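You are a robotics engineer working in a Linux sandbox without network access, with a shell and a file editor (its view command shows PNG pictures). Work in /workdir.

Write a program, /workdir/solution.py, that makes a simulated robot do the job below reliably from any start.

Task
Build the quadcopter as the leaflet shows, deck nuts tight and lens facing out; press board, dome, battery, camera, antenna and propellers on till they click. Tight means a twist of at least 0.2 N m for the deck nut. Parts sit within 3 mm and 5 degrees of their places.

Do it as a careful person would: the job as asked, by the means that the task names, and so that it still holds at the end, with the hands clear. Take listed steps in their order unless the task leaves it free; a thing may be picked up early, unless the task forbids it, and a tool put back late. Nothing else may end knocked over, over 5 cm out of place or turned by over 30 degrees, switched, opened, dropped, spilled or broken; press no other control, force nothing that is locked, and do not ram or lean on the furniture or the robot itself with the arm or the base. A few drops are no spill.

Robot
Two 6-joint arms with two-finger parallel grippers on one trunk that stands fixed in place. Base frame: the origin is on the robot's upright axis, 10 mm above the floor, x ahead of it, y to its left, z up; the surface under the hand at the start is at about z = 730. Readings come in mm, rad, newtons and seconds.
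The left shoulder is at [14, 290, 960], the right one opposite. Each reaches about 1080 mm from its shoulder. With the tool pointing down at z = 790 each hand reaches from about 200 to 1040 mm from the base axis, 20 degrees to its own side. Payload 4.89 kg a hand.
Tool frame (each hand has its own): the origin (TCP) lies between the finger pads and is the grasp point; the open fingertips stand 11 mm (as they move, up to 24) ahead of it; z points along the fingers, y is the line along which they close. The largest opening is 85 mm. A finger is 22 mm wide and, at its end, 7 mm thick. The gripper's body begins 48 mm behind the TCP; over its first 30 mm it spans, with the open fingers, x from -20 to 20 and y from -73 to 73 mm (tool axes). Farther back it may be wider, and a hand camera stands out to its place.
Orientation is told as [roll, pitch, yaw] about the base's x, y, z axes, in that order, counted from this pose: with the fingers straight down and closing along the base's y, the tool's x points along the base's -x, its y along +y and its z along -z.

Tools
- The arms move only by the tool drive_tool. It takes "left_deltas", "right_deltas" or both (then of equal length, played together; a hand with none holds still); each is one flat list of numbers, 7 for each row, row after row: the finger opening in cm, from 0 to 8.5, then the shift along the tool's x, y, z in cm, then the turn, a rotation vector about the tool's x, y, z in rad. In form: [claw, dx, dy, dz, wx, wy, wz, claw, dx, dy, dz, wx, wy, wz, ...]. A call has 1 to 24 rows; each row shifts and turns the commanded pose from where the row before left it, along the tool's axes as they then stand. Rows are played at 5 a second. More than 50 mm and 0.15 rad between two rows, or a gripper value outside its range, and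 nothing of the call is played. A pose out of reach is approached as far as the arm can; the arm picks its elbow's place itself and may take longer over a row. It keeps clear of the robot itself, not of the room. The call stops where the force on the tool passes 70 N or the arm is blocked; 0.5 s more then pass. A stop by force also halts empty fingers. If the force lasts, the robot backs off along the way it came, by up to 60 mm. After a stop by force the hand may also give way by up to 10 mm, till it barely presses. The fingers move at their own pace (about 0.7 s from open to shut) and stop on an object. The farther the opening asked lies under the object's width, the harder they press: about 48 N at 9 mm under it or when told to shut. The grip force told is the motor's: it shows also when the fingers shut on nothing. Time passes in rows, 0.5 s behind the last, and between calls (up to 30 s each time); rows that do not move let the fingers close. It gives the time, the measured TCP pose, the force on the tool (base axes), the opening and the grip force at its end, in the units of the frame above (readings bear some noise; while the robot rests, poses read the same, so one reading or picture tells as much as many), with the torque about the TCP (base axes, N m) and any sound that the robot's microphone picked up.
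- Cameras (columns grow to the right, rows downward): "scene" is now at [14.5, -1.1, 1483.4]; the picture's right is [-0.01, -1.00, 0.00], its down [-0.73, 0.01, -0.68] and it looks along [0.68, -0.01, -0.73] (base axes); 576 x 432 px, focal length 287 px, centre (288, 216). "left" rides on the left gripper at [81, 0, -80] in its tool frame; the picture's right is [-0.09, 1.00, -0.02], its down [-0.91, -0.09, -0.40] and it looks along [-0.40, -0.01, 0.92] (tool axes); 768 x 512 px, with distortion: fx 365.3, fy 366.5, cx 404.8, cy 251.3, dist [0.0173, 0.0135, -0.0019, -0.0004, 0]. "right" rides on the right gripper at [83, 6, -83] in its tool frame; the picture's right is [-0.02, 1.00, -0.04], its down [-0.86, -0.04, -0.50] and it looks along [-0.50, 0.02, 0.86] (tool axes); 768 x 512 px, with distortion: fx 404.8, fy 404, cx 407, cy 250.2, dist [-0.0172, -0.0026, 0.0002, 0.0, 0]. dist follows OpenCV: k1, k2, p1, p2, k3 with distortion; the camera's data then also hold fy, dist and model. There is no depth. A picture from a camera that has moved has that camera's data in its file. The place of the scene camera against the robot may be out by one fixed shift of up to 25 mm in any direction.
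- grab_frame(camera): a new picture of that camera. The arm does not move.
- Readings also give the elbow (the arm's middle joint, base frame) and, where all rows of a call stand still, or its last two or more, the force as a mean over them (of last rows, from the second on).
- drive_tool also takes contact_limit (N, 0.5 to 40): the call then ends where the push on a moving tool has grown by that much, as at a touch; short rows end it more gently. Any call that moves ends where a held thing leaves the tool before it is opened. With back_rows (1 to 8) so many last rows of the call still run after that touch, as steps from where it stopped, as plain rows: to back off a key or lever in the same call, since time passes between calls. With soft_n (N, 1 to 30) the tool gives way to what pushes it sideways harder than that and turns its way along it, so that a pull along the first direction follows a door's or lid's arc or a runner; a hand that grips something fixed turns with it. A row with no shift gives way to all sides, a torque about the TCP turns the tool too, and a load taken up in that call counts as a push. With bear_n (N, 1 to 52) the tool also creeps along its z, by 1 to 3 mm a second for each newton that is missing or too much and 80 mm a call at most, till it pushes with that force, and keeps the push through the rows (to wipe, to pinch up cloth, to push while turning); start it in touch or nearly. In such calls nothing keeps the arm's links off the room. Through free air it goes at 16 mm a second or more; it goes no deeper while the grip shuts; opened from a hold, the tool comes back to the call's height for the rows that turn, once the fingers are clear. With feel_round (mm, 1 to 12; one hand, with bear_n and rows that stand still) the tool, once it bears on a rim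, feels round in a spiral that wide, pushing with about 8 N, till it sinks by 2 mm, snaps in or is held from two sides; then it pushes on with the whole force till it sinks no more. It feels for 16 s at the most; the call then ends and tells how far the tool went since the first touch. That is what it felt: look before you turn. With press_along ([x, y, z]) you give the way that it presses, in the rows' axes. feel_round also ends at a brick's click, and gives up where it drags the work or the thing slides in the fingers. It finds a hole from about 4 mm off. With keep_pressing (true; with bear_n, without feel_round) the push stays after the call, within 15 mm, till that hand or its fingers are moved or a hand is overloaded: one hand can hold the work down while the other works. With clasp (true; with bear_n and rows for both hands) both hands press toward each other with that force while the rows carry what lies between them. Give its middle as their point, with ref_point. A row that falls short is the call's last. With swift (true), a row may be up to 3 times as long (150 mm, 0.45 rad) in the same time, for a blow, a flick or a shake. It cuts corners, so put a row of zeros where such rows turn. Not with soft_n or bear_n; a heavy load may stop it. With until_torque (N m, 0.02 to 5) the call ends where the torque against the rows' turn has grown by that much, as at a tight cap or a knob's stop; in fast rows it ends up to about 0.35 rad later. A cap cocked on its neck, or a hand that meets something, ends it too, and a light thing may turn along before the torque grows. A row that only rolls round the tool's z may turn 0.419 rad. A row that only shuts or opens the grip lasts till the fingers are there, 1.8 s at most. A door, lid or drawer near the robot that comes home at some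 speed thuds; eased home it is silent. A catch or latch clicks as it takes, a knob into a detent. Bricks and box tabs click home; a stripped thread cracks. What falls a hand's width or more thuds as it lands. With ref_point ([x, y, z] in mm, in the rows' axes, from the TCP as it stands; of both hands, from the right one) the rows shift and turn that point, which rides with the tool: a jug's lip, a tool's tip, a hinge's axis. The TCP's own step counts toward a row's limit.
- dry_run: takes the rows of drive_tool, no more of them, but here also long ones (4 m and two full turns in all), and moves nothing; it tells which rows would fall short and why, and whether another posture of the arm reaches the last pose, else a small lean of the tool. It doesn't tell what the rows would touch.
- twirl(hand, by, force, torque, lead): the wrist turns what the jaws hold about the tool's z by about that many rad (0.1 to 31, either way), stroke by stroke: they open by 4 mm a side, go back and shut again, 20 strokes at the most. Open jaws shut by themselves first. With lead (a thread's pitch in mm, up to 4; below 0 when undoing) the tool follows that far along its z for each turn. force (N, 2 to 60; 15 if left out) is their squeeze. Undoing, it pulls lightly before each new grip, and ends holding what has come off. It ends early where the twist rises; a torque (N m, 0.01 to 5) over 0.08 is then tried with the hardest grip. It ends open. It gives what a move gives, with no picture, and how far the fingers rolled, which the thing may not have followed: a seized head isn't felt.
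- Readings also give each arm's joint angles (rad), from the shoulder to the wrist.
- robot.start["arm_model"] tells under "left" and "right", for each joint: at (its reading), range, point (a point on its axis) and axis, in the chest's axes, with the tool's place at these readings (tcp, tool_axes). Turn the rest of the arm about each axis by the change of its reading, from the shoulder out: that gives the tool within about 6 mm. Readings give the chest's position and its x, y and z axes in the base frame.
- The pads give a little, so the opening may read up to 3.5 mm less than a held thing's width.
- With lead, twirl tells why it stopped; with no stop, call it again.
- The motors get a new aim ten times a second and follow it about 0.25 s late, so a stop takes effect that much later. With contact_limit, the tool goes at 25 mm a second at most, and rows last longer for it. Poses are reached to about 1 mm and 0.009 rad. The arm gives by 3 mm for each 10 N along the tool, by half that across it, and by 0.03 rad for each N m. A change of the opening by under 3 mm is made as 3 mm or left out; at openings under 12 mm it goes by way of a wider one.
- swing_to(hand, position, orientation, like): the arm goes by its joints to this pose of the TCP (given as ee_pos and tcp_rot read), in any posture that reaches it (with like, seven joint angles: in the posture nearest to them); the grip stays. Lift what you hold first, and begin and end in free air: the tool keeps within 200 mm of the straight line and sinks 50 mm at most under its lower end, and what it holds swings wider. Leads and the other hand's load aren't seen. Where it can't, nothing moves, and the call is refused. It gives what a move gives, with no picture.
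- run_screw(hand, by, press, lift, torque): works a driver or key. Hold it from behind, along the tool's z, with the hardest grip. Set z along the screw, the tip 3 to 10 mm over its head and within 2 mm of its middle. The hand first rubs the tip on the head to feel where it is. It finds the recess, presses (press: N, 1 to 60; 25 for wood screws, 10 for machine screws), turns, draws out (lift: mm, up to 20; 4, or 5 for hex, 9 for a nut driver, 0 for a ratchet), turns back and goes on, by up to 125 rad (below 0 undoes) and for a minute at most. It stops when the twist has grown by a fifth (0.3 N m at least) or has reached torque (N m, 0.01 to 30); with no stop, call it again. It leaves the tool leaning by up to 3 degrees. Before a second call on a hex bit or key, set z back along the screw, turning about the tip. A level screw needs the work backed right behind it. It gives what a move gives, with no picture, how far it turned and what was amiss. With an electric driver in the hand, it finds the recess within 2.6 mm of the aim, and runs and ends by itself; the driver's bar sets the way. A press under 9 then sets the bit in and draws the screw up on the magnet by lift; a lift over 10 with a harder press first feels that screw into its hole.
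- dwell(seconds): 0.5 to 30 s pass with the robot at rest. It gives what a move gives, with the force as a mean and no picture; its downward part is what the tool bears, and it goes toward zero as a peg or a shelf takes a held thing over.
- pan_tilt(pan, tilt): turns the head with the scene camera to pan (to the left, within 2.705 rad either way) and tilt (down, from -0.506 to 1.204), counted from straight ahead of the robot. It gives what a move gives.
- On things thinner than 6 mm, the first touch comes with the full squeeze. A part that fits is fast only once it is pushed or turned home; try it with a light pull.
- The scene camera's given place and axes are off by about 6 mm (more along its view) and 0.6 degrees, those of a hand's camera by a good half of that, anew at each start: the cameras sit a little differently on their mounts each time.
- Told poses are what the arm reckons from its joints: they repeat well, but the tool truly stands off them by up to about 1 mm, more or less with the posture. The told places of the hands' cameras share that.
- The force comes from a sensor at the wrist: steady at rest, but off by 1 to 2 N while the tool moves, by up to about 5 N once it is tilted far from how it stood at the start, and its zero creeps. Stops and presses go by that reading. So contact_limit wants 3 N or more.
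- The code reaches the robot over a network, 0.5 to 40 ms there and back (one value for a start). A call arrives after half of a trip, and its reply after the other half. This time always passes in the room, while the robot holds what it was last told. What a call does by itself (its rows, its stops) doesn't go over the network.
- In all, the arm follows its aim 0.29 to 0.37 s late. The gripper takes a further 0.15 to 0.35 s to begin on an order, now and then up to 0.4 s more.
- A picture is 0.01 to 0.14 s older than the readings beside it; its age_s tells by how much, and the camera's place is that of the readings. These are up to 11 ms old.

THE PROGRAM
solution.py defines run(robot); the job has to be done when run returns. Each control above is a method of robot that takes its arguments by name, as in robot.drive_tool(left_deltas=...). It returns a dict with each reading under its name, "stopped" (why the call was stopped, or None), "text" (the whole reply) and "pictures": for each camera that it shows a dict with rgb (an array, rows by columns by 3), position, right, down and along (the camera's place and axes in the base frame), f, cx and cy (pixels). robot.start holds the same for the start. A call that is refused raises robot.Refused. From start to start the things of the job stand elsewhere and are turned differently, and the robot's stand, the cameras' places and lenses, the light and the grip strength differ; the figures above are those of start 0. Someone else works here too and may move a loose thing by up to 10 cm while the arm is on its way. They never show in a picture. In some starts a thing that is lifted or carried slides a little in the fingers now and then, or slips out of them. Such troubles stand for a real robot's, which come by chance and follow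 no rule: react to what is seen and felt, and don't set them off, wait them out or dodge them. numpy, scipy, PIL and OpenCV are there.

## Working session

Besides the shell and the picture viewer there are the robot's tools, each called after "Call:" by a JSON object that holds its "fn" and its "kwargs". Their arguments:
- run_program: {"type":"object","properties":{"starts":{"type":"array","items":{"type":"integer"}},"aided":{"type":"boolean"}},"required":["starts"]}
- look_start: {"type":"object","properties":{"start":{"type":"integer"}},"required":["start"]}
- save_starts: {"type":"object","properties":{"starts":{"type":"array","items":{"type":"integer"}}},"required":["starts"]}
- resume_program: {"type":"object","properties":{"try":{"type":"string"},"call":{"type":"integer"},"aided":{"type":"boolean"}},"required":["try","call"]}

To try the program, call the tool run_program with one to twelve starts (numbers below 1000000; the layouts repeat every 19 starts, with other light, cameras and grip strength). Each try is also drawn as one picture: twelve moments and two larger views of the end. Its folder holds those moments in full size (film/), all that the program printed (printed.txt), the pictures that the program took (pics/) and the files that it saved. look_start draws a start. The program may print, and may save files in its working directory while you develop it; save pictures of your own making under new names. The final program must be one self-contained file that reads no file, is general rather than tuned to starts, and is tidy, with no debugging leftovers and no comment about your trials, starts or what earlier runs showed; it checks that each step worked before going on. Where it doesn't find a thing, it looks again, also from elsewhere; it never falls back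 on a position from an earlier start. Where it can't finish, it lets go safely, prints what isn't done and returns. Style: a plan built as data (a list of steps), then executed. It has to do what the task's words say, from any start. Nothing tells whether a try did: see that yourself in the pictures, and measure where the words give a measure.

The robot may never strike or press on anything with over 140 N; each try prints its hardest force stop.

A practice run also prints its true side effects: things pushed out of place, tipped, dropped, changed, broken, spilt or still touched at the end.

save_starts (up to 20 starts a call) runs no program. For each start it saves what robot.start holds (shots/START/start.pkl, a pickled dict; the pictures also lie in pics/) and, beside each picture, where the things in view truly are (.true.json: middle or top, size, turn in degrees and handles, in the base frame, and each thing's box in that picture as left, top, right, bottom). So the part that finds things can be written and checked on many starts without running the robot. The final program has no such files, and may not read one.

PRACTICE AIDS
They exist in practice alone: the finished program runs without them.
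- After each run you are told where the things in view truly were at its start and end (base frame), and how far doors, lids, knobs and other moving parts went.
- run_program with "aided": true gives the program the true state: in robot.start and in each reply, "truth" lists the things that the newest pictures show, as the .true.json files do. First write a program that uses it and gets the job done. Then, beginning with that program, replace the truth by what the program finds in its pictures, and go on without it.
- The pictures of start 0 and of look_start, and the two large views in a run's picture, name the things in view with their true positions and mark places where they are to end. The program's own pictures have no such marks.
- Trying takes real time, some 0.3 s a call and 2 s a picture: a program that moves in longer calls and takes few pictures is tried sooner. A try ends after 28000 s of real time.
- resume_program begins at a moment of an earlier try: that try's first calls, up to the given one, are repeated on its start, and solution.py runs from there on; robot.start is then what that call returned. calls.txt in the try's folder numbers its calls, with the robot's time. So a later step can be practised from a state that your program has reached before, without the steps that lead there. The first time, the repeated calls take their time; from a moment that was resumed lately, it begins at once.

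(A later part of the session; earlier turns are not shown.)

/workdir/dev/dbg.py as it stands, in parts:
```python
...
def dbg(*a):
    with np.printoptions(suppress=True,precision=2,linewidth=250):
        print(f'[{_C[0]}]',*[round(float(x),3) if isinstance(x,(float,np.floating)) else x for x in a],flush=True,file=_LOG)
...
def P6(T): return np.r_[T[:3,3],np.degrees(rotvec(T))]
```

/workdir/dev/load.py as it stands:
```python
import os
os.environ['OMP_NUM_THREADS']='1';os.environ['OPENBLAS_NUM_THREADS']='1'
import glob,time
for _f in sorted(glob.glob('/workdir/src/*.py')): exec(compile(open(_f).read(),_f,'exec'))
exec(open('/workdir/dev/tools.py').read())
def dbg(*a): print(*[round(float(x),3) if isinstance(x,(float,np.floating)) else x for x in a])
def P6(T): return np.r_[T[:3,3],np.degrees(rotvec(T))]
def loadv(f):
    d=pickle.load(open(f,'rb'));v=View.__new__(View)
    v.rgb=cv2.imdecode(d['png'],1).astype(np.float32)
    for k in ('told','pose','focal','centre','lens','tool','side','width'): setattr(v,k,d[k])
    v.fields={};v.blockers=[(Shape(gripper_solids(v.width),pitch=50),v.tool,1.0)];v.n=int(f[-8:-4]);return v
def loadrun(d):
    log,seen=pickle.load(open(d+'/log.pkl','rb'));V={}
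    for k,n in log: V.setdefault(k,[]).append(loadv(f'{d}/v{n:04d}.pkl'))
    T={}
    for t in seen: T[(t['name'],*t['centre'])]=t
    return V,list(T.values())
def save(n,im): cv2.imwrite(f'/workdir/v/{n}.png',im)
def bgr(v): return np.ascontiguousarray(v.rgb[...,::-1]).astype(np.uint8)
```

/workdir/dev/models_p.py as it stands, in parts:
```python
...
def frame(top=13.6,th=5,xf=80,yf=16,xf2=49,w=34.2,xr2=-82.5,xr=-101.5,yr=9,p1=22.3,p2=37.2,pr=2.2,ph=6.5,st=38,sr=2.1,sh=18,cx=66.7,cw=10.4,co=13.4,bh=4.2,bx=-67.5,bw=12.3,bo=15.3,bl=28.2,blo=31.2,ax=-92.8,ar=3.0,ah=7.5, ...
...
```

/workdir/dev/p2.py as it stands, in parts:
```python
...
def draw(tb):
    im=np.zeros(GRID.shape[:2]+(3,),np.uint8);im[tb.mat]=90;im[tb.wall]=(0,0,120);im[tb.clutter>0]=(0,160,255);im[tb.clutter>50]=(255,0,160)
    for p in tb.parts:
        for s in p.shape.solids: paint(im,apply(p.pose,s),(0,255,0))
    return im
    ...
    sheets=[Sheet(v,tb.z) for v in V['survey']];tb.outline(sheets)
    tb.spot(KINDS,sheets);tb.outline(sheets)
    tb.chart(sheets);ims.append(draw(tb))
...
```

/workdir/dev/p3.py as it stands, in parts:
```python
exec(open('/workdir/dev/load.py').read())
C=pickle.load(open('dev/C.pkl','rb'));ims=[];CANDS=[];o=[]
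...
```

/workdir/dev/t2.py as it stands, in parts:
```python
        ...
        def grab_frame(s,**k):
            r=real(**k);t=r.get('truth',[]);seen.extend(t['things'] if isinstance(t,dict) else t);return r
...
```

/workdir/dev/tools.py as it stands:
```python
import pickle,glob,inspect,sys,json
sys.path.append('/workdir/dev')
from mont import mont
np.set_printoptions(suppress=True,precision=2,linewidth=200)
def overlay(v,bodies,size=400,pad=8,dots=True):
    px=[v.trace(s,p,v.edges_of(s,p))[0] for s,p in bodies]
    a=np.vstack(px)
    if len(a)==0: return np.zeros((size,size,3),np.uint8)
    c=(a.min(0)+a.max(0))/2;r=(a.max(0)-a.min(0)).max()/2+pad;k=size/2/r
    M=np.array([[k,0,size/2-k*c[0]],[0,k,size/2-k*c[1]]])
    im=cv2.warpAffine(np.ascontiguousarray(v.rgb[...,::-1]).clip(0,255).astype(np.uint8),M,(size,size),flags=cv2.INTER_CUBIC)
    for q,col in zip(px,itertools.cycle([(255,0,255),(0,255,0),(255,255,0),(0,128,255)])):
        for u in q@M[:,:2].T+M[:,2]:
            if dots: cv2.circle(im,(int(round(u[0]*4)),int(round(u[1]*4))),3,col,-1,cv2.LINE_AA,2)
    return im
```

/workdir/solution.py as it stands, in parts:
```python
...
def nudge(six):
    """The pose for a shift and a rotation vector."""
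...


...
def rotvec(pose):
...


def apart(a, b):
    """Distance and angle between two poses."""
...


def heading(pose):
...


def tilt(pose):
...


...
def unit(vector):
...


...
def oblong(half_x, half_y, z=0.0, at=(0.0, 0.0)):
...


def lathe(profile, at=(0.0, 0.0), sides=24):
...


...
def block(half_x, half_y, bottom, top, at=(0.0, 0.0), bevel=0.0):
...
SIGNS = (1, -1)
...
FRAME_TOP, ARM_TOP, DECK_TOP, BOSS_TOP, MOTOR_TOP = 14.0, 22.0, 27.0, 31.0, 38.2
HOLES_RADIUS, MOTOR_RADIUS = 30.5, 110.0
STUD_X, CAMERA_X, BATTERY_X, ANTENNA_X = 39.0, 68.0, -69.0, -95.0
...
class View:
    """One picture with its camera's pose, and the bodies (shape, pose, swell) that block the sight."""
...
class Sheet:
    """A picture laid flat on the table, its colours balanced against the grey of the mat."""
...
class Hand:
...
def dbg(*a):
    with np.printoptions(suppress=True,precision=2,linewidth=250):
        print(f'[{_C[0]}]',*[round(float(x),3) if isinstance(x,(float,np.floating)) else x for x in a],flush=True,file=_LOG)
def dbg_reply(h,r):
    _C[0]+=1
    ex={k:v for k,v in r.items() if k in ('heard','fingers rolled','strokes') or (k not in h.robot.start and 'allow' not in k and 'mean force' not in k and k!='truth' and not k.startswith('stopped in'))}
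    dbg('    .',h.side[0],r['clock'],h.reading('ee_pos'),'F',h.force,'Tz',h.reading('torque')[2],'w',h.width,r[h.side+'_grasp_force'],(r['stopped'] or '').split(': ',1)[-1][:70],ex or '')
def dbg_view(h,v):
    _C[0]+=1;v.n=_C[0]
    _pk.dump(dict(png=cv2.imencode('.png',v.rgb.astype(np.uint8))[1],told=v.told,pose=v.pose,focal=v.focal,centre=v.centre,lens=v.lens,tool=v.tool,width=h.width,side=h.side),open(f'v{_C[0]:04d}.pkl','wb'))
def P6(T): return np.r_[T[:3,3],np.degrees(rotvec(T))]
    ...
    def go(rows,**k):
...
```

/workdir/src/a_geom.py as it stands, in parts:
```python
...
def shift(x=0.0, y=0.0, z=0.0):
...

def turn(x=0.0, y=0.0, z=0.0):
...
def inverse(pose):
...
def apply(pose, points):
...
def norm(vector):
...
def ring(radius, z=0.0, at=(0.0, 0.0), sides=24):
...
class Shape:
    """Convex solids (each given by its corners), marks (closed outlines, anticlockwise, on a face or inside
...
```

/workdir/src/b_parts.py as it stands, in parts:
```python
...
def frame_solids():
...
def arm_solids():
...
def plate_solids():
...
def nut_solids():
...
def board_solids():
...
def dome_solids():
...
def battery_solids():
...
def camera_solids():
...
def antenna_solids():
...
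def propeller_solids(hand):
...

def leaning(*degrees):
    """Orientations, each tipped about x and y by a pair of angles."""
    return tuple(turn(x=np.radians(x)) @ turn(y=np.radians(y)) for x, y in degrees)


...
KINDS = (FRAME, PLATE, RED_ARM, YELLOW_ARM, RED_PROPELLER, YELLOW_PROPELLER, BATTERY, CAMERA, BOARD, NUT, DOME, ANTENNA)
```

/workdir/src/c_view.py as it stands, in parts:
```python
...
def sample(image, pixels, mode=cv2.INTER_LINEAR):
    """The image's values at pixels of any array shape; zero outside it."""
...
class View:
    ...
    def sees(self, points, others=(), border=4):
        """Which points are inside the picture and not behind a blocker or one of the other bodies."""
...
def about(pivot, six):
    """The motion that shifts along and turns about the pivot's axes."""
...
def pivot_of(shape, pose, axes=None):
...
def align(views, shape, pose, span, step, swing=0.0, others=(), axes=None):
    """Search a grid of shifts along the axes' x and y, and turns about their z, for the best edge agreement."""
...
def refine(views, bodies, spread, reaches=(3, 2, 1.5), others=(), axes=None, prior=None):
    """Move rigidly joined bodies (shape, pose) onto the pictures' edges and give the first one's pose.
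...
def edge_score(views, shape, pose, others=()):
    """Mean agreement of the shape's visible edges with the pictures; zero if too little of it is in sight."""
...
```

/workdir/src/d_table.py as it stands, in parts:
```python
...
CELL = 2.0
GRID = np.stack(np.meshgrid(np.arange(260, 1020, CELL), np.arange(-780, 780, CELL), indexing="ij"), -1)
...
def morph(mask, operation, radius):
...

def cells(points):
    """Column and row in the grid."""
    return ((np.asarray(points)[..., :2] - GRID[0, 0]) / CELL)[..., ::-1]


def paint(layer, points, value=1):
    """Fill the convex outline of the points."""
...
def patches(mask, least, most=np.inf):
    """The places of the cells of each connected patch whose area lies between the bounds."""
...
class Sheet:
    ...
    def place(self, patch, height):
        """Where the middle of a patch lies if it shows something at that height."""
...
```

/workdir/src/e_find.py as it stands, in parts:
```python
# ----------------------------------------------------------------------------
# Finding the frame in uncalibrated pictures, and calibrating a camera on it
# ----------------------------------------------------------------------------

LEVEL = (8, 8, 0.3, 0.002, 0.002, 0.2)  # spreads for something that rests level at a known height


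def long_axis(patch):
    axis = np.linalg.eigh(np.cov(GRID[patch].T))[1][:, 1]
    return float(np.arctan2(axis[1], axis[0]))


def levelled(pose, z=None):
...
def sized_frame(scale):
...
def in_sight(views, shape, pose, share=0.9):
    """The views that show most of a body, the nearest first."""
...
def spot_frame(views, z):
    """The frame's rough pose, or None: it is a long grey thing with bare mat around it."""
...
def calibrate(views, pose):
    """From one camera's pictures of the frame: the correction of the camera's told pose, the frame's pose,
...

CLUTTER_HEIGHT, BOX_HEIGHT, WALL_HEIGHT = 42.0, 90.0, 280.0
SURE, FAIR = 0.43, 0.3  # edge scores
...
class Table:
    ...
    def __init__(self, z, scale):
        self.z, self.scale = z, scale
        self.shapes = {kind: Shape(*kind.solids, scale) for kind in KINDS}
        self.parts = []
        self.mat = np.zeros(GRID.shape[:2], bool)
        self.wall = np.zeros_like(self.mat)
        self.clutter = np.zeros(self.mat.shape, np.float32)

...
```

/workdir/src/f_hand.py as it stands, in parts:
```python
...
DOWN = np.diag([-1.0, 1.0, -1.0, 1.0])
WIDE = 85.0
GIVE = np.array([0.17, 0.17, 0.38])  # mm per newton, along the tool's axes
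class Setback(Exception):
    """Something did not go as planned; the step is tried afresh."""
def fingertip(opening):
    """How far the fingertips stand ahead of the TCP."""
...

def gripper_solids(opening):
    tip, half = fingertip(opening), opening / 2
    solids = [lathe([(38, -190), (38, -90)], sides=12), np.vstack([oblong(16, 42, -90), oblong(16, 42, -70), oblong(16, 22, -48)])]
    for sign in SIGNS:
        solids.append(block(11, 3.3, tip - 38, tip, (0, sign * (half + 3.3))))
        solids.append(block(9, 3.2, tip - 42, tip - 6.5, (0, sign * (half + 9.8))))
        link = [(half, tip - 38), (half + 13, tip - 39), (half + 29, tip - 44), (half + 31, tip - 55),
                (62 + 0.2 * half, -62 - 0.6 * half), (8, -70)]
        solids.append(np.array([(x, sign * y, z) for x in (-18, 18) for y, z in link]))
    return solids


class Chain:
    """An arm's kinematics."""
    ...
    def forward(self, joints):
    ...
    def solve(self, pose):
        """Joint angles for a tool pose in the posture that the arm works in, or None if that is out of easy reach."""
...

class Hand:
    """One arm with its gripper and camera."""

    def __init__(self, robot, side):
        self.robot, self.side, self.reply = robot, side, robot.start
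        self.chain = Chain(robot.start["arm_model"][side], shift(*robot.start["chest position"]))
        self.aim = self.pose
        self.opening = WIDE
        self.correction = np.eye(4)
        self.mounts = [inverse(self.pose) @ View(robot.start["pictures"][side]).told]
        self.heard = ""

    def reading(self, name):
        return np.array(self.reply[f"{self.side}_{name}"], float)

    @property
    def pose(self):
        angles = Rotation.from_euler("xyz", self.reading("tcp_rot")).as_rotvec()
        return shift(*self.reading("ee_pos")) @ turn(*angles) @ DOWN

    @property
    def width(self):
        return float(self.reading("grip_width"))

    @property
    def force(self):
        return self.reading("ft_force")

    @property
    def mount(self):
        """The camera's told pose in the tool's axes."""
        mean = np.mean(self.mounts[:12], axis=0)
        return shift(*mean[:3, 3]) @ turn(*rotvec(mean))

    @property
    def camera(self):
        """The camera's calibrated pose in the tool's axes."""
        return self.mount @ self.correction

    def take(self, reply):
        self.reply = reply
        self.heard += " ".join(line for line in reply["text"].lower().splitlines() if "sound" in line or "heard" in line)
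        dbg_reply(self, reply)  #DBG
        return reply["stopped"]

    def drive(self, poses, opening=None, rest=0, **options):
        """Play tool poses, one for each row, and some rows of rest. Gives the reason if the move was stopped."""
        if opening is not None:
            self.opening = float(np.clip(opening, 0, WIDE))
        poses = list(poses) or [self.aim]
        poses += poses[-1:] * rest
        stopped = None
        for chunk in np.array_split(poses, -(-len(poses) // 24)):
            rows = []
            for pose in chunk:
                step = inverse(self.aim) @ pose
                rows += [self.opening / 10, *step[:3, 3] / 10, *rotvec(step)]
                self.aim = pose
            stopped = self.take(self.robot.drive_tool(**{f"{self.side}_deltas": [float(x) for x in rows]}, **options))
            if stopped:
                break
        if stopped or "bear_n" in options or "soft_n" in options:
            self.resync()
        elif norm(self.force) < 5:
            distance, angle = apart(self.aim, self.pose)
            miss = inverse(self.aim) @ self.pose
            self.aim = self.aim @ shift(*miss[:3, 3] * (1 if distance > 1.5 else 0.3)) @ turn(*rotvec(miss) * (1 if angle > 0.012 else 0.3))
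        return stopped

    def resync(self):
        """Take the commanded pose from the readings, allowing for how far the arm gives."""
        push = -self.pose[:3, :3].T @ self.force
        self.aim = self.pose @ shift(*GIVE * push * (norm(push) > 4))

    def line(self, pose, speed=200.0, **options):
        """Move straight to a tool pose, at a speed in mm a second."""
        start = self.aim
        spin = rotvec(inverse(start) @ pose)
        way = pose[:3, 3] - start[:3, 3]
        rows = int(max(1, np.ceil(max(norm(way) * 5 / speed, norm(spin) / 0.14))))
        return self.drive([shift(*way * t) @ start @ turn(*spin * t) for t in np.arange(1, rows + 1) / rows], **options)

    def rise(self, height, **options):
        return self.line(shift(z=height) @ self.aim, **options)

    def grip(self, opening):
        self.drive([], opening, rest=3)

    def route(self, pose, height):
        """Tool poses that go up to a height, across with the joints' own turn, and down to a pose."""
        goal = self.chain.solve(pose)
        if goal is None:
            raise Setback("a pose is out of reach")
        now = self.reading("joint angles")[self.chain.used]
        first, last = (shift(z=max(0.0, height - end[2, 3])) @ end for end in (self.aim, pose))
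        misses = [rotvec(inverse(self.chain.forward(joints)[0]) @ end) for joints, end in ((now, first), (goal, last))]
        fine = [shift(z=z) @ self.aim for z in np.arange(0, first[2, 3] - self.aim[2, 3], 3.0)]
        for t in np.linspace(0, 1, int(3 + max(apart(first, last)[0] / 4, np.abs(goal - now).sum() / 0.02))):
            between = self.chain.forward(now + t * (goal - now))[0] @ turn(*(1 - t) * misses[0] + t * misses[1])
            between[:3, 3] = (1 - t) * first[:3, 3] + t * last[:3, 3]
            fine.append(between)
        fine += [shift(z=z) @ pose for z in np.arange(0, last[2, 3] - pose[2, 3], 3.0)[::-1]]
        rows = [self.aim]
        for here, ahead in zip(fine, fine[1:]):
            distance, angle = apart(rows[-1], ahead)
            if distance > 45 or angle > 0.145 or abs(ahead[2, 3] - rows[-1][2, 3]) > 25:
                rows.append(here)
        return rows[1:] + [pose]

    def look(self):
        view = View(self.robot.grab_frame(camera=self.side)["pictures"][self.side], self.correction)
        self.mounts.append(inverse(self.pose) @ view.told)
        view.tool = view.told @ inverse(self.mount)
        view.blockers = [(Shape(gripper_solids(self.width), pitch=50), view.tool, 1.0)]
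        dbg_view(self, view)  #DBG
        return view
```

View /workdir/v/m1.png

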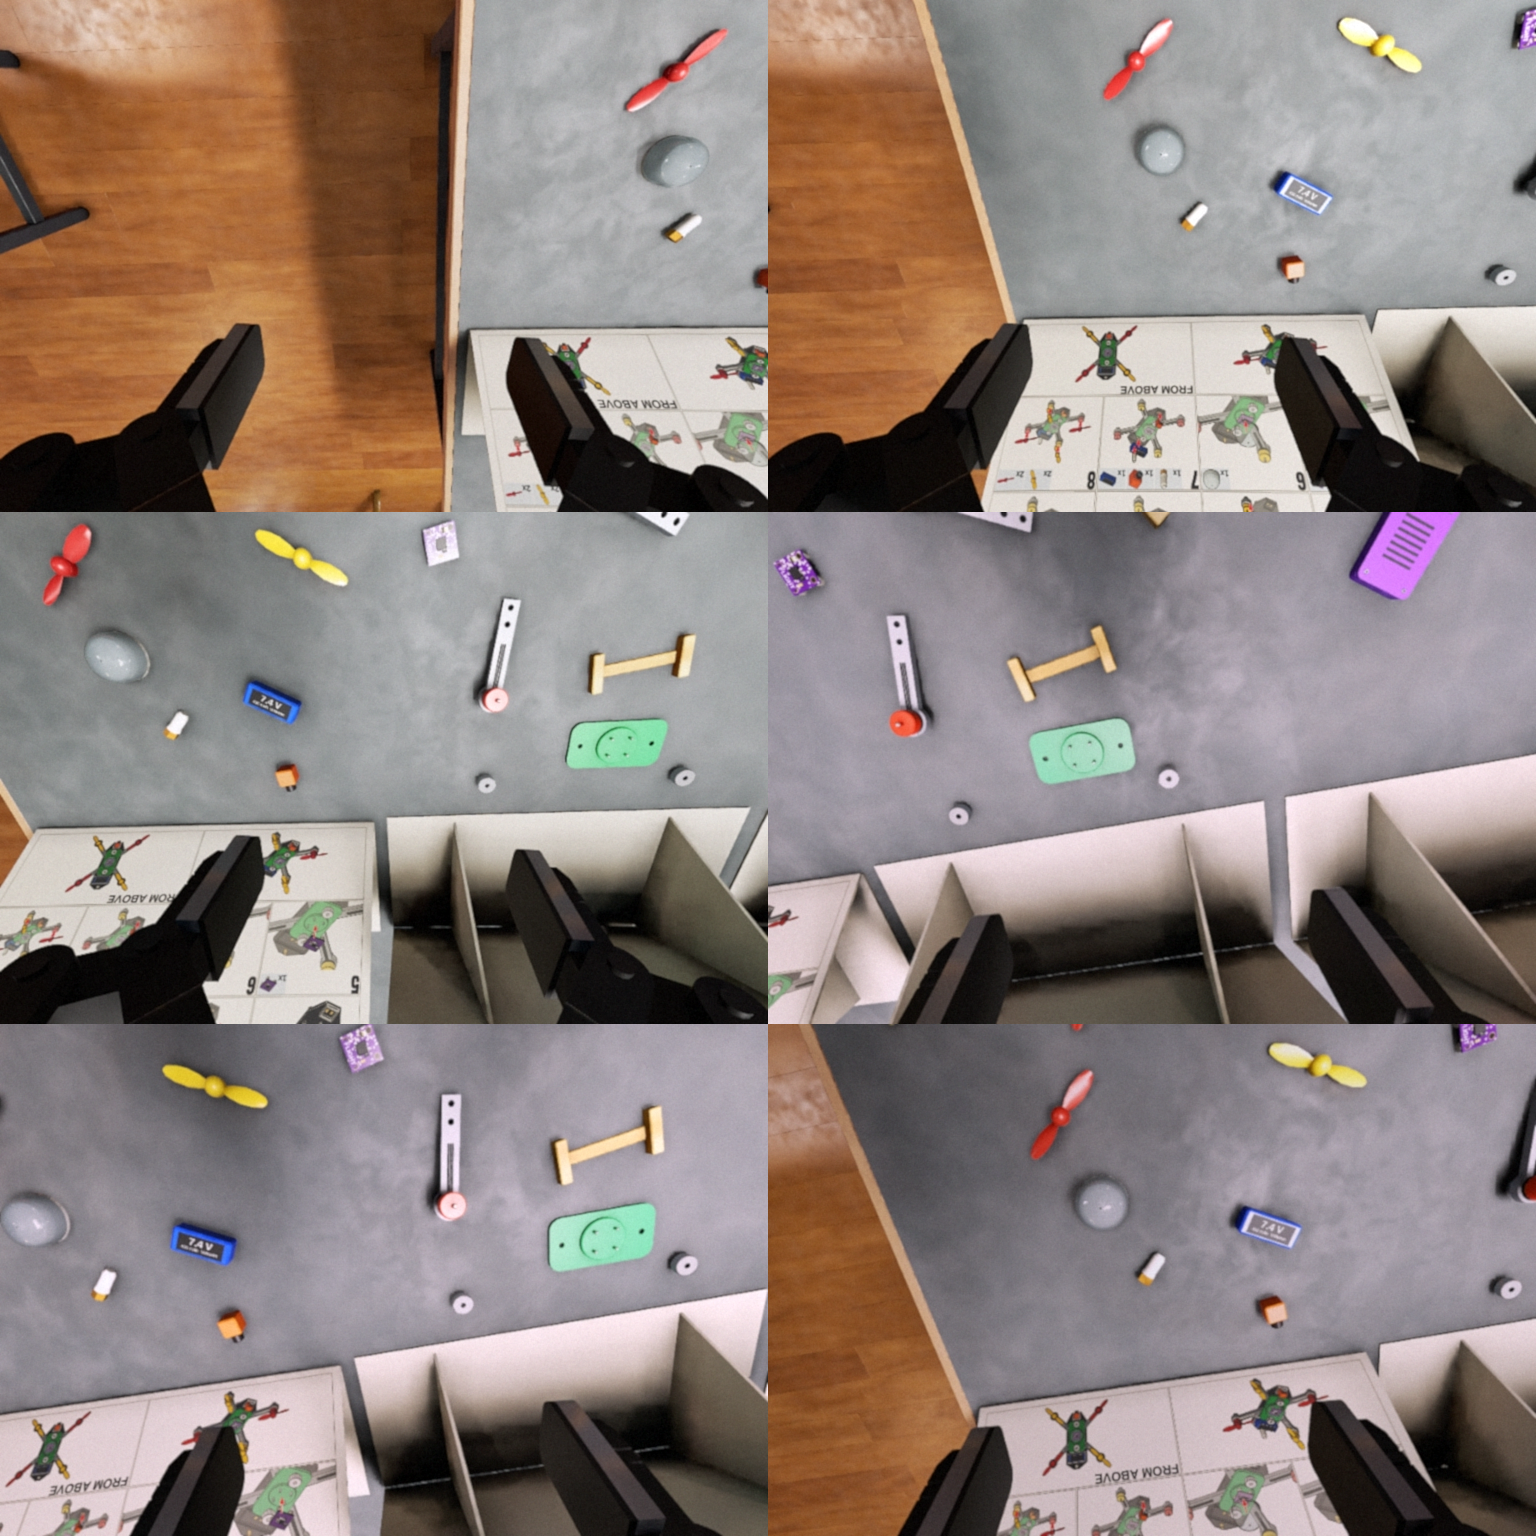

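```bash
cd /workdir && git add -A >/dev/null 2>&1; git commit -qm "perception" ; python - <<'EOF'
import re
p='src/b_parts.py';s=open(p).read()
i=s.index('def leaning(')
s=s[:i]+'''def tipped(*degrees):
    """Orientations, each tipped about x and y by a pair of angles."""
    return tuple(turn(x=np.radians(x)) @ turn(y=np.radians(y)) for x, y in degrees)


@dataclass(frozen=True, eq=False)
class Kind:
    name: str
    solids: tuple
    count: int
    folds: int  # it looks alike so many times in a turn about its z; 0 if it is round
    crisp: float  # its usual edge score
    tint: tuple  # hue, tolerance and least saturation of the patch by which it is spotted; empty if it is grey
    patch: tuple  # that patch's middle (x, z) in the part's axes, its area and its share of the part's outline
    grips: tuple  # from above: the fingertips' x and z, the width between them, and the hand's turn in degrees
    rests: tuple = tipped((0, 0))  # how it lies on the bare table
    leans: tuple = ()  # how it may lie on other things


RED, YELLOW, ORANGE, GOLD = (355, 22, 0.22), (56, 14, 0.25), (24, 14, 0.35), (38, 16, 0.35)
GREEN, BLUE, PURPLE = (140, 45, 0.15), (222, 24, 0.25), (280, 35, 0.1)
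ALL_ROUND = range(0, 180, 30)
FRAME = Kind("frame", frame_solids(), 1, 1, 0.42, (), (-11, 7, 13500, 0.9), ((-8, 3, 70, 0), (-28, 3, 70, 0), (12, 3, 70, 0)))
RED_ARM = Kind("red arm", arm_solids(), 2, 1, 0.56, RED, (79.5, 23, 550, 0.14), ((48, 1, 16, 0), (32, 1, 16, 0)),
               tipped((0, -8.9)), tipped((0, 0)))
YELLOW_ARM = replace(RED_ARM, name="yellow arm", tint=YELLOW)
PLATE = Kind("deck plate", plate_solids(), 1, 2, 0.5, GREEN, (0, 5, 6000, 0.9), ((0, 0.8, 56, 0),),
             leans=tipped((0, 12), (0, -12), (14, 0), (-14, 0)))
NUT = Kind("deck nut", nut_solids(), 2, 0, 0.6, (), (0, 8, 800, 0.9), tuple((0, 4, 20, angle) for angle in ALL_ROUND))
BOARD = Kind("board", board_solids(), 1, 4, 0.45, PURPLE, (0, 8, 800, 0.6), ((0, 1.5, 28, 0), (0, 1.5, 28, 90)))
DOME = Kind("dome", dome_solids(), 1, 0, 0.47, (), (0, 12, 3000, 0.9), tuple((0, 4, 50, angle) for angle in ALL_ROUND))
BATTERY = Kind("battery", battery_solids(), 1, 2, 0.6, BLUE, (0, 14, 1900, 0.7), ((0, 7, 56, 90), (0, 7, 24, 0)))
CAMERA = Kind("camera", camera_solids(), 1, 1, 0.52, ORANGE, (0, 14, 650, 0.8), ((0, 7, 20, 0),))
ANTENNA = Kind("antenna", antenna_solids(), 1, 6, 0.54, GOLD, (0, 4.3, 170, 0.2), tuple((0, 17, 12.6, angle) for angle in ALL_ROUND),
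               tipped((0, 94), (0, 0)))
RED_PROPELLER = Kind("red propeller", propeller_solids(1), 2, 2, 0.64, RED, (0, 7, 1100, 0.9), ((0, 1, 16, 0),))
YELLOW_PROPELLER = replace(RED_PROPELLER, name="yellow propeller", solids=propeller_solids(-1), tint=YELLOW)
LOOSE = (PLATE, RED_ARM, YELLOW_ARM, RED_PROPELLER, YELLOW_PROPELLER, BATTERY, CAMERA, BOARD, NUT, DOME, ANTENNA)
'''
open(p,'w').write(s)

p='src/e_find.py';s=open(p).read()
s=s.replace('''LEVEL = (8, 8, 0.3, 0.002, 0.002, 0.2)  # spreads for something that rests level at a known height


def long_axis(patch):
    axis = np.linalg.eigh(np.cov(GRID[patch].T))[1][:, 1]
    return float(np.arctan2(axis[1], axis[0]))

''','')
i=s.index('CLUTTER_HEIGHT, BOX')
s=s[:i]+'''CLUTTER_HEIGHT, BOX_HEIGHT, WALL_HEIGHT = 42.0, 60.0, 280.0
WALL_SLOPE = 0.2  # the leaflet stands recede with height
SURE, FAIR = 0.8, 0.55  # edge scores, as shares of a kind's usual one
RESTING = (8, 8, 0.001, 1e-5, 1e-5, 0.2)  # how far a pose may be off its guess
LEANING = (8, 8, 2, 0.05, 0.05, 0.2)
UP = np.array([0.0, 0.0, 1.0])


@dataclass(eq=False)
class Part:
    kind: Kind
    shape: Shape
    pose: np.ndarray
    rests: bool = True  # on the bare table, so that its height and tilt are known
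    score: float = 1.0

    @property
    def middle(self):
        return apply(self.pose, self.shape.middle)

    def body(self, swell=0.5):
        return self.shape, self.pose, swell


class Table:
    """The mat, the things on it that are not of the kit, and the kit's parts."""

    def __init__(self, z, scale):
        self.z, self.scale = z, scale
        self.shapes = {kind: Shape(*kind.solids, scale) for kind in (FRAME, *LOOSE)}
        self.parts = []
        self.mat = np.zeros(GRID.shape[:2], bool)
        self.wall = self.clutter = self.boxes = distances(self.mat)

    def rested(self, kind, pose):
        """The pose, raised or lowered till the part touches the table."""
        return shift(z=self.z - apply(pose, self.shapes[kind].corners)[:, 2].min()) @ pose

    def around(self, place, *but):
        return [part for part in self.parts if part not in but and norm(part.middle[:2] - place[:2]) < 130 + part.shape.radius]

    def covered(self, sheet, margin, parts=None):
        """The cells that parts, by default all known ones, hide in a picture."""
        layer, eye = np.zeros(self.mat.shape, np.uint8), sheet.view.eye
        for part in self.parts if parts is None else parts:
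            for solid in part.shape.solids:
                corners = apply(part.pose, solid)
                behind = eye + (corners - eye) * (eye[2] - self.z) / np.maximum(eye[2] - corners[:, 2:], 10)
                paint(layer, np.vstack([corners, behind]) if margin else behind)
        return morph(layer, cv2.MORPH_DILATE, margin)

    def outline(self, sheets):
        """Find the mat's extent, and the wall of leaflet stands behind it."""
        seen = sum(sheet.seen for sheet in sheets)
        bare = morph(sum(sheet.bare for sheet in sheets) > 0.5 * seen, cv2.MORPH_CLOSE, 4)
        free = morph(bare | (sum(self.covered(sheet, 14) & sheet.seen for sheet in sheets) > 0.4 * seen), cv2.MORPH_OPEN, 20)
        behind = ~np.maximum.accumulate(free[::-1], axis=0)[::-1] & (GRID[..., 0] > 760)
        self.mat = paint(np.zeros(self.mat.shape, np.uint8), GRID[morph(bare, cv2.MORPH_OPEN, 20)]) > 0
        self.wall = distances(morph(behind & (self.mat[GRID[:, 0, 0] > 760].any(0) | (seen == 0)), cv2.MORPH_CLOSE, 50))

    def chart(self, sheets):
        """Mark what is neither bare mat nor a known part."""
        bare = sum(sheet.bare for sheet in sheets)
        unknown = [sheet.marked & ~self.covered(sheet, 8) for sheet in sheets]
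        purple = sum(sheet.tinted(*PURPLE) & marked for sheet, marked in zip(sheets, unknown))
        self.clutter = distances(morph(morph((sum(unknown) > bare) & self.mat, cv2.MORPH_OPEN, 4), cv2.MORPH_CLOSE, 6))
        self.boxes = distances(morph(purple > bare, cv2.MORPH_OPEN, 16))

    def room(self, points):
        """How far each point stays from the things that are not of the kit."""
        height, places = points[:, 2] - self.z, np.clip(cells(points), 0, np.array(self.mat.shape[::-1]) - 1)
        wall = np.maximum(sample(self.wall, places) + WALL_SLOPE * height, height - WALL_HEIGHT)
        things = [np.maximum(sample(layer, places), height - top) for layer, top in ((self.clutter, CLUTTER_HEIGHT), (self.boxes, BOX_HEIGHT))]
        return np.min([wall / 3, *things], axis=0)

    def seeds(self, kind, sheet):
        """Places in a picture where an unknown thing has about the colour and size of this kind."""
        _, height, area, _ = kind.patch
        if kind.tint:
            mask = morph(morph(sheet.tinted(*kind.tint), cv2.MORPH_CLOSE, 6) & ~self.covered(sheet, 2), cv2.MORPH_OPEN, 2)
        else:
            mask = sheet.seen & self.mat & ~morph(sheet.bare, cv2.MORPH_OPEN, 10) & ~self.covered(sheet, 4)
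            mask = morph(mask & ~morph(sheet.saturation > 0.2, cv2.MORPH_DILATE, 2), cv2.MORPH_OPEN, 0.2 * area ** 0.5)
        places = [sheet.place(patch, height) for patch in patches(mask, 0.3 * area, 2.6 * area)]
        near = (morph(self.mat, cv2.MORPH_DILATE, 6) & (self.wall > -60)).astype(np.float32)
        return [place for place in places if sample(near, cells(place)[None])[0] > 0.5]

    def guesses(self, kind, place, rests):
        """Poses in which the kind's patch lies at a place, each with the range of turns that it stands for."""
        for rest in rests:
            folds = kind.folds if abs(rest[2, 2]) > 0.9 else 1
            count = max(1, 12 // folds) if folds else 1
            for k in range(count):
                pose = shift(*place) @ turn(z=k * np.pi / 6) @ rest @ shift(-self.scale * kind.patch[0], 0, -self.scale * kind.patch[1])
                yield self.rested(kind, pose), np.pi / 12 * (folds > 0)

    def settle(self, part, views):
        """The part with its pose refined; if it lies about as it would on the bare table, it is taken to lie just so."""
        others = [other.body() for other in self.around(part.middle) if norm(other.middle - part.middle) > 8 or other.kind is not part.kind]
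        pose, rests = part.pose, False
        if part.kind.leans:
            pose = refine(views, [(part.shape, pose)], LEANING, others=others)
        lean = min((np.cross(pose[:3, :3] @ rest[2, :3], UP) for rest in part.kind.rests), key=norm)
        resting = self.rested(part.kind, about(pivot_of(part.shape, pose), [0, 0, 0, *lean]) @ pose)
        if not part.kind.leans or norm(apply(resting, part.shape.corners) - apply(pose, part.shape.corners)).max() < 2.5:
            pose, rests = refine(views, [(part.shape, resting)], RESTING, others=others), True
        return replace(part, pose=pose, rests=rests, score=edge_score(views, part.shape, pose, others) / part.kind.crisp)

    def follow(self, part, views, span=5.0, swing=0.06):
        """Update a part's pose from new pictures. False if they do not show it near where it was."""
        self.parts.remove(part)
        others = [other.body() for other in self.around(part.middle)]
        pose = align(views, part.shape, part.pose, span, 1 + span / 50, swing, others)
        found = self.settle(replace(part, pose=pose), views)
        self.parts.append(part)
        dbg("follow", part.kind.name, found.score, P6(inverse(part.pose) @ found.pose), found.rests)  #DBG
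        if found.score > FAIR:
            part.pose, part.rests = found.pose, found.rests
        return found.score > FAIR

    def likeness(self, part, sheets):
        """The part's score, lessened where its outline lacks its colour or lies over bare mat."""
        outlines = [self.covered(sheet, 0, [part]) & sheet.seen for sheet in sheets]
        size = max(1, sum(outline.sum() for outline in outlines))
        bare = sum((morph(sheet.bare, cv2.MORPH_OPEN, 14) & outline).sum() for sheet, outline in zip(sheets, outlines))
        tints = [sheet.tinted(*part.kind.tint) if part.kind.tint else sheet.saturation < 0.2 for sheet in sheets]
        tinted = sum((tint & outline).sum() for tint, outline in zip(tints, outlines))
        return float(part.score * min(1.0, tinted / size / (0.45 * part.kind.patch[3])) - 2 * max(0.0, bare / size - 0.15))

    def identify(self, kind, place, sheets):
        """The part of this kind that fits the pictures best near a place."""
        shape = self.shapes[kind]
        around = np.vstack([ring(share * shape.radius, self.z + 10, place, 8) for share in (0.3, 0.9, 1.5)])
        sheets = sorted(sheets, key=lambda sheet: norm(sheet.view.eye - around[0]) * (4 - 3 * sheet.view.sees(around).mean()))[:3]
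        views = [sheet.view for sheet in sheets]
        poses = [align(views[:2], shape, pose, 12, 2, swing) for pose, swing in self.guesses(kind, place, kind.rests + kind.leans)]
        poses = sorted(poses, key=lambda pose: -edge_score(views, shape, pose))[:3]
        fits = [self.settle(Part(kind, shape, align(views, shape, pose, 2, 0.7, 0.04)), views) for pose in poses]
        return max((replace(part, score=self.likeness(part, sheets)) for part in fits), key=lambda part: part.score)

    def spot(self, wanted, sheets):
        """Add parts of the wanted kinds (one entry for each part) that the pictures show: sure fits first, then fair ones."""
        wanted, fair = list(wanted), []

        def admit(part):
            if part.kind in wanted and all(norm(part.middle - other.middle) > 14 for other in self.parts):
                wanted.remove(part.kind)
                self.parts.append(part)

        for kind in dict.fromkeys(wanted):
            seeds = [place for sheet in sheets for place in self.seeds(kind, sheet)]
            for _ in range(12):
                if not seeds or kind not in wanted:
                    break
                near = max((norm(seeds - place) < 9 for place in seeds), key=np.sum)
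                part = self.identify(kind, np.array(seeds)[near].mean(0), sheets)
                CANDS.append(part)  #DBG
                seeds = list(np.array(seeds)[~near])
                if part.score > SURE:
                    admit(part)
                elif part.score > FAIR:
                    fair.append(part)
        for part in sorted(fair, key=lambda part: -part.score):
            admit(part)
'''
s=s.replace(" if norm(other.middle - part.middle) > 8 or other.kind is not part.kind]","]")
open(p,'w').write(s)

p='src/d_table.py';s=open(p).read()
s=s.replace('''def cells(points):''','''def distances(mask):
    """How far each cell lies outside the mask; negative inside it."""
    outside, inside = (cv2.distanceTransform(part.astype(np.uint8), cv2.DIST_L2, 5) for part in (~mask, mask))
    return CELL * np.clip(outside - inside, -500, 500)


def cells(points):''')
open(p,'w').write(s)

p='dev/p2.py';s=open(p).read()
s=s.replace("im[tb.wall]=(0,0,120);im[tb.clutter>0]=(0,160,255);im[tb.clutter>50]","im[tb.wall<0]=(0,0,120);im[tb.clutter<0]=(0,160,255);im[tb.boxes<0]")
s=s.replace("tb.spot(KINDS,sheets)","tb.parts.append(Part(FRAME,tb.shapes[FRAME],fr));tb.spot([k for k in LOOSE for _ in range(k.count)],sheets)").replace("in KINDS","in LOOSE")
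open(p,'w').write(s)
EOF
time python dev/p2.py
```

```text
runs/010_start21 16 13 21 []
runs/010_start23 17 11 20 [('yellow propeller', 0.9, array([ 808., -286.]))]
runs/010_start25 17 18 42 []
runs/010_start32 17 16 26 []
runs/010_start33 17 9 16 []
runs/010_start34 16 13 31 []
deck plate [0.89, 0.92, 0.96, 0.98, 0.99, 1.04] false []
red arm [0.96, 0.97, 0.99, 1.0, 1.01, 1.04] false []
yellow arm [0.82, 0.93, 0.94, 0.95, 0.97, 0.99] false [0.28, 0.24, 0.24, 0.1, 0.07]
red propeller [0.95, 0.96, 0.99, 1.0, 1.01, 1.01] false []
yellow propeller [0.97, 1.0, 1.01, 1.02, 1.02, 1.03] false []
battery [0.97, 0.98, 0.99, 0.99, 1.04, 1.06] false []
camera [0.79, 0.91, 0.95, 1.03, 1.04, 1.04] false [0.22, 0.21, 0.13, 0.1, 0.1]
board [0.7, 0.91, 1.02, 1.06, 1.11] false [0.33]
deck nut [0.91, 0.93, 1.01, 1.03, 1.04, 1.05] false [0.39, 0.38, 0.33, 0.28, 0.23]
dome [0.84, 1.02, 1.08, 1.1, 1.12, 1.14] false []
antenna [0.79, 0.87, 0.9, 0.98, 1.0, 1.06] false [0.52, 0.46, 0.46, 0.46, 0.42]bash: git: command not found

real	1m23.303s
user	1m22.431s
sys	0m1.052s
```

```bash
cd /workdir && python - <<'EOF'
p='src/e_find.py';s=open(p).read()
s=s.replace('''        return float(part.score * min(1.0, tinted / size / (0.45 * part.kind.patch[3])) - 2 * max(0.0, bare / size - 0.15))''','''        share = max(1, tinted) / size / part.kind.patch[3]
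        return float(part.score * min(1.0, 2.2 * share, 2.2 / share) - 2 * max(0.0, bare / size - 0.15))''')
open(p,'w').write(s)

p='src/f_hand.py';s=open(p).read()
s=s.replace("lathe([(38, -190), (38, -90)], sides=12)","lathe([(38, -280), (38, -90)], sides=12)")
s=s.replace('''def gripper_solids(opening):''','''@cache
def gripper(opening):''').replace('''        solids.append(np.array([(x, sign * y, z) for x in (-18, 18) for y, z in link]))
    return solids''','''        solids.append(np.array([(x, sign * y, z) for x in (-18, 18) for y, z in link]))
    return Shape(solids, pitch=4)''')
i=s.index('class Hand:')
s=s[:i]+'''class Hand:
    """One arm with its gripper and camera."""

    def __init__(self, robot, side, sign):
        self.robot, self.side, self.sign, self.reply = robot, side, sign, robot.start
        self.chain = Chain(robot.start["arm_model"][side], shift(*robot.start["chest position"]))
        self.parking = shift(330, sign * 560, 1020) @ DOWN
        self.aim = self.pose
        self.opening = WIDE
        self.correction = np.eye(4)
        self.mounts = [inverse(self.pose) @ View(robot.start["pictures"][side]).told]
        self.heard = ""
        self.held = None  # a part, with its pose in the tool's axes
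        self.held_width = 0.0

    def reading(self, name):
        return np.array(self.reply[f"{self.side}_{name}"], float)

    @property
    def pose(self):
        angles = Rotation.from_euler("xyz", self.reading("tcp_rot")).as_rotvec()
        return shift(*self.reading("ee_pos")) @ turn(*angles) @ DOWN

    @property
    def width(self):
        return float(self.reading("grip_width"))

    @property
    def force(self):
        return self.reading("ft_force")

    @property
    def mount(self):
        """The camera's told pose in the tool's axes."""
        mean = np.mean(self.mounts[:12], axis=0)
        return shift(*mean[:3, 3]) @ turn(*rotvec(mean))

    def outline(self, opening):
        """Points on the gripper and its camera, in the tool's axes."""
        return np.vstack([gripper(round(opening)).points, apply(self.mount, block(22, 22, -35, 3))])

    def take(self, reply):
        self.reply = reply
        self.heard += f" {reply.get('heard', '')}"
        dbg_reply(self, reply)  #DBG
        return reply["stopped"]

    def drive(self, poses, opening=None, rest=0, **options):
        """Play tool poses, one for each row, and some rows of rest. Gives the reason if the move was stopped."""
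        if opening is not None:
            self.opening = float(np.clip(opening, 0, WIDE))
        poses = list(poses) or [self.aim]
        poses += poses[-1:] * rest
        stopped = None
        for chunk in np.array_split(poses, -(-len(poses) // 24)):
            rows = []
            for pose in chunk:
                step = inverse(self.aim) @ pose
                rows += [self.opening / 10, *step[:3, 3] / 10, *rotvec(step)]
                self.aim = pose
            stopped = self.take(self.robot.drive_tool(**{f"{self.side}_deltas": [float(x) for x in rows]}, **options))
            if stopped:
                break
        if stopped or "bear_n" in options or "soft_n" in options:
            self.resync()
        elif norm(self.force) < 2.5:
            miss = inverse(self.aim) @ self.pose
            self.aim = self.aim @ nudge(np.r_[miss[:3, 3] * (norm(miss[:3, 3]) > 1.1), rotvec(miss) * (norm(rotvec(miss)) > 0.01)])
        return stopped

    def resync(self):
        """Take the commanded pose from the readings, allowing for how far the arm gives."""
        push = -self.pose[:3, :3].T @ self.force
        self.aim = self.pose @ shift(*GIVE * push * (norm(push) > 4))

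    def line(self, pose, speed=200.0, **options):
        """Move straight to a tool pose, at a speed in mm a second."""
        start = self.aim
        spin = rotvec(inverse(start) @ pose)
        way = pose[:3, 3] - start[:3, 3]
        rows = int(max(1, np.ceil(max(norm(way) * 5 / speed, norm(spin) / 0.14))))
        return self.drive([shift(*way * t) @ start @ turn(*spin * t) for t in np.arange(1, rows + 1) / rows], **options)

    def feel(self, pose, speed=25.0):
        """Move straight to a tool pose but stop at a touch. Gives how far short the tool has stayed."""
        self.line(pose, speed, rest=1, contact_limit=4)
        return apart(self.pose, pose)[0]

    def rise(self, height, speed=60.0):
        return self.line(shift(z=height) @ self.aim, speed)

    def grip(self, opening):
        self.drive([], opening, rest=3)

    def route(self, pose, height, bow):
        """Tool poses that go up to a height, across with the joints' own turn and a bow toward the robot, and to a pose."""
        goal = self.chain.solve(pose)
        if goal is None:
            raise Setback("a pose is out of reach")
        now = self.reading("joint angles")[self.chain.used]
        first, last = (shift(z=max(0.0, height - end[2, 3])) @ end for end in (self.aim, pose))
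        misses = [rotvec(inverse(self.chain.forward(joints)[0]) @ end) for joints, end in ((now, first), (goal, last))]
        fine = [shift(z=z) @ self.aim for z in np.arange(0, first[2, 3] - self.aim[2, 3], 3.0)]
        for angle in np.linspace(0, np.pi, int(3 + max(apart(first, last)[0] / 3 + bow, np.abs(goal - now).sum() / 0.015))):
            t = (1 - np.cos(angle)) / 2
            between = self.chain.forward(now + t * (goal - now))[0] @ turn(*(1 - t) * misses[0] + t * misses[1])
            between[:3, 3] = (1 - t) * first[:3, 3] + t * last[:3, 3] - [bow * np.sin(angle), 0, 0]
            fine.append(between)
        fine += [shift(z=z) @ pose for z in np.arange(0, last[2, 3] - pose[2, 3], 3.0)[::-1]]
        rows = [self.aim]
        for here, ahead in zip(fine, fine[1:]):
            distance, angle = apart(rows[-1], ahead)
            if distance > 45 or angle > 0.145 or abs(ahead[2, 3] - rows[-1][2, 3]) > 25:
                rows.append(here)
        return rows[1:] + [pose]

    def look(self):
        view = View(self.robot.grab_frame(camera=self.side)["pictures"][self.side], self.correction)
        self.mounts.append(inverse(self.pose) @ view.told)
        view.tool = view.told @ inverse(self.mount)
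        view.blockers = [(gripper(round(self.width)), view.tool, 1.0)]
        dbg_view(self, view)  #DBG
        return view
'''
open(p,'w').write(s)
p='dev/load.py';s=open(p).read()
s=s.replace("Shape(gripper_solids(v.width),pitch=50)","gripper(round(v.width))")
open(p,'w').write(s)
EOF
cat > src/g_handle.py <<'EOF'


# ----------------------------------------------------------------------------
# Looking about, and moving parts about the table
# ----------------------------------------------------------------------------

TABLE_Z = 735.0  # only a first guess
CARRY = 72.0  # the hand and its load travel this high above the table
STATIONS = ((480, 500), (690, 420), (690, 150), (680, -120), (480, -60), (480, 220))  # survey places, y to the hand's own side
SURVEY_Z = 1030.0
SIGHT = np.array([-np.sin(0.28), 0.0, np.cos(0.28)])  # where a hand's camera sees best, in the tool's axes
MARGIN = 9.0  # the fingers open this much wider than the part


@dataclass
class Way:
    """How a hand takes a part, where it puts it, and which parts are in its way."""
    cost: float
    hand: Hand
    part: Part
    grip: np.ndarray
    width: float
    goal: np.ndarray
    blockers: list


class Handler:
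    """Both hands, and what they know of the table."""

    def __init__(self, robot):
        self.hands = [Hand(robot, "right", -1), Hand(robot, "left", 1)]
        self.table = Table(TABLE_Z, 1.0)
        self.frame = None  # the frame with all that is fitted to it, as one part
        self.loose = [kind for kind in LOOSE for _ in range(kind.count)]
        self.site = np.zeros_like(self.table.mat)  # the cells to keep clear for building
        self.snags = []  # tool poses at which a grasp has failed

    # Moving

    def travel(self, hand, pose, opening=None):
        """Go to a tool pose by a route over everything on the table, with the other hand out of the way."""
        for other in self.hands:
            if other is not hand and pose is not hand.parking and apart(other.pose, other.parking)[0] > 20:
                self.travel(other, other.parking)
        points = self.bulk(hand)
        height = max(self.over(hand, end)[2, 3] for end in (hand.aim, pose))

        def room(poses):
            return min(self.table.room(apply(tool, points[::5])).min() for tool in poses)

        wanted = min(10.0, room([shift(z=max(0.0, height - end[2, 3])) @ end for end in (hand.aim, pose)]) - 1)
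        for lift, bow in ((0, 0), (0, 60), (0, 140), (WALL_HEIGHT - CARRY + 20, 0)):
            route = hand.route(pose, height + lift, bow)
            if room([pose] * (len(route) < 2) + [tool for tool in route if tool[2, 3] > height - 1] or [pose]) >= wanted:
                break
        stopped = hand.drive(route, opening, rest=1)
        if stopped or apart(hand.pose, pose)[0] > 5:
            raise Setback(f"the {hand.side} hand did not get where it was sent ({stopped or 'it fell short'})")

    def bulk(self, hand):
        """Points on a hand and its load, in the tool's axes."""
        load = [apply(hand.held.pose, hand.held.shape.corners)] if hand.held else []
        return np.vstack([hand.outline(hand.width), oblong(11, 12, fingertip(0)), *load])

    def over(self, hand, pose):
        """The tool pose at travelling height above a pose."""
        return shift(z=self.table.z + CARRY - apply(pose, self.bulk(hand))[:, 2].min()) @ pose

    def viewpoint(self, hand, target, yaw, pitch):
        """A free tool pose within reach from which the hand's camera sees a point from close by, or None."""
        pose = turn(z=yaw) @ DOWN @ turn(y=pitch)
        pose[:3, 3] = target - pose[:3, :3] @ (hand.mount[:3, 3] + 220 * SIGHT)
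        pose[2, 3] = max(pose[2, 3], self.over(hand, pose)[2, 3] + 10)
        for _ in range(14):
            if hand.chain.solve(pose) is None:
                pose = shift(*15 * unit(np.array([600, hand.sign * 300]) - pose[:2, 3]), 10) @ pose
            elif self.table.room(apply(pose, hand.outline(WIDE))).min() < 20:
                pose = shift(-12, 0, 10) @ pose
            else:
                return pose
        return None

    # Looking

    def look_from(self, hand, poses):
        views = []
        for pose in poses:
            if pose is not None:
                self.travel(hand, pose, WIDE)
                views.append(hand.look())
        return views

    def look_over(self, hand, offset=(0, 0)):
        """Pictures of the hand's half of the table."""
        return self.look_from(hand, [shift(x + offset[0], hand.sign * (y + offset[1]), SURVEY_Z) @ DOWN for x, y in STATIONS])

    def get_bearings(self):
        """Find the frame, and on it the cameras' true places, the kit's size and the table's height; then find the rest."""
        surveys = [self.look_over(hand) for hand in self.hands]
        views = sum(surveys, [])
        rough = spot_frame(views, TABLE_Z)
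        if rough is None:
            raise Setback("the frame is not to be seen")
        self.table.outline([Sheet(view, TABLE_Z) for view in views])
        fits = []
        for hand, survey in zip(self.hands[::-1], surveys[::-1]):
            angles = (-1.5, 0), (-0.7, -0.4), (0, 0.25), (0.7, -0.4), (1.5, 0)
            close = self.look_from(hand, [self.viewpoint(hand, apply(rough, (-11, 0, 14)), *pair) for pair in angles])
            hand.correction, pose, scale, score = calibrate(in_sight(close + survey, sized_frame(1.0), rough), rough)
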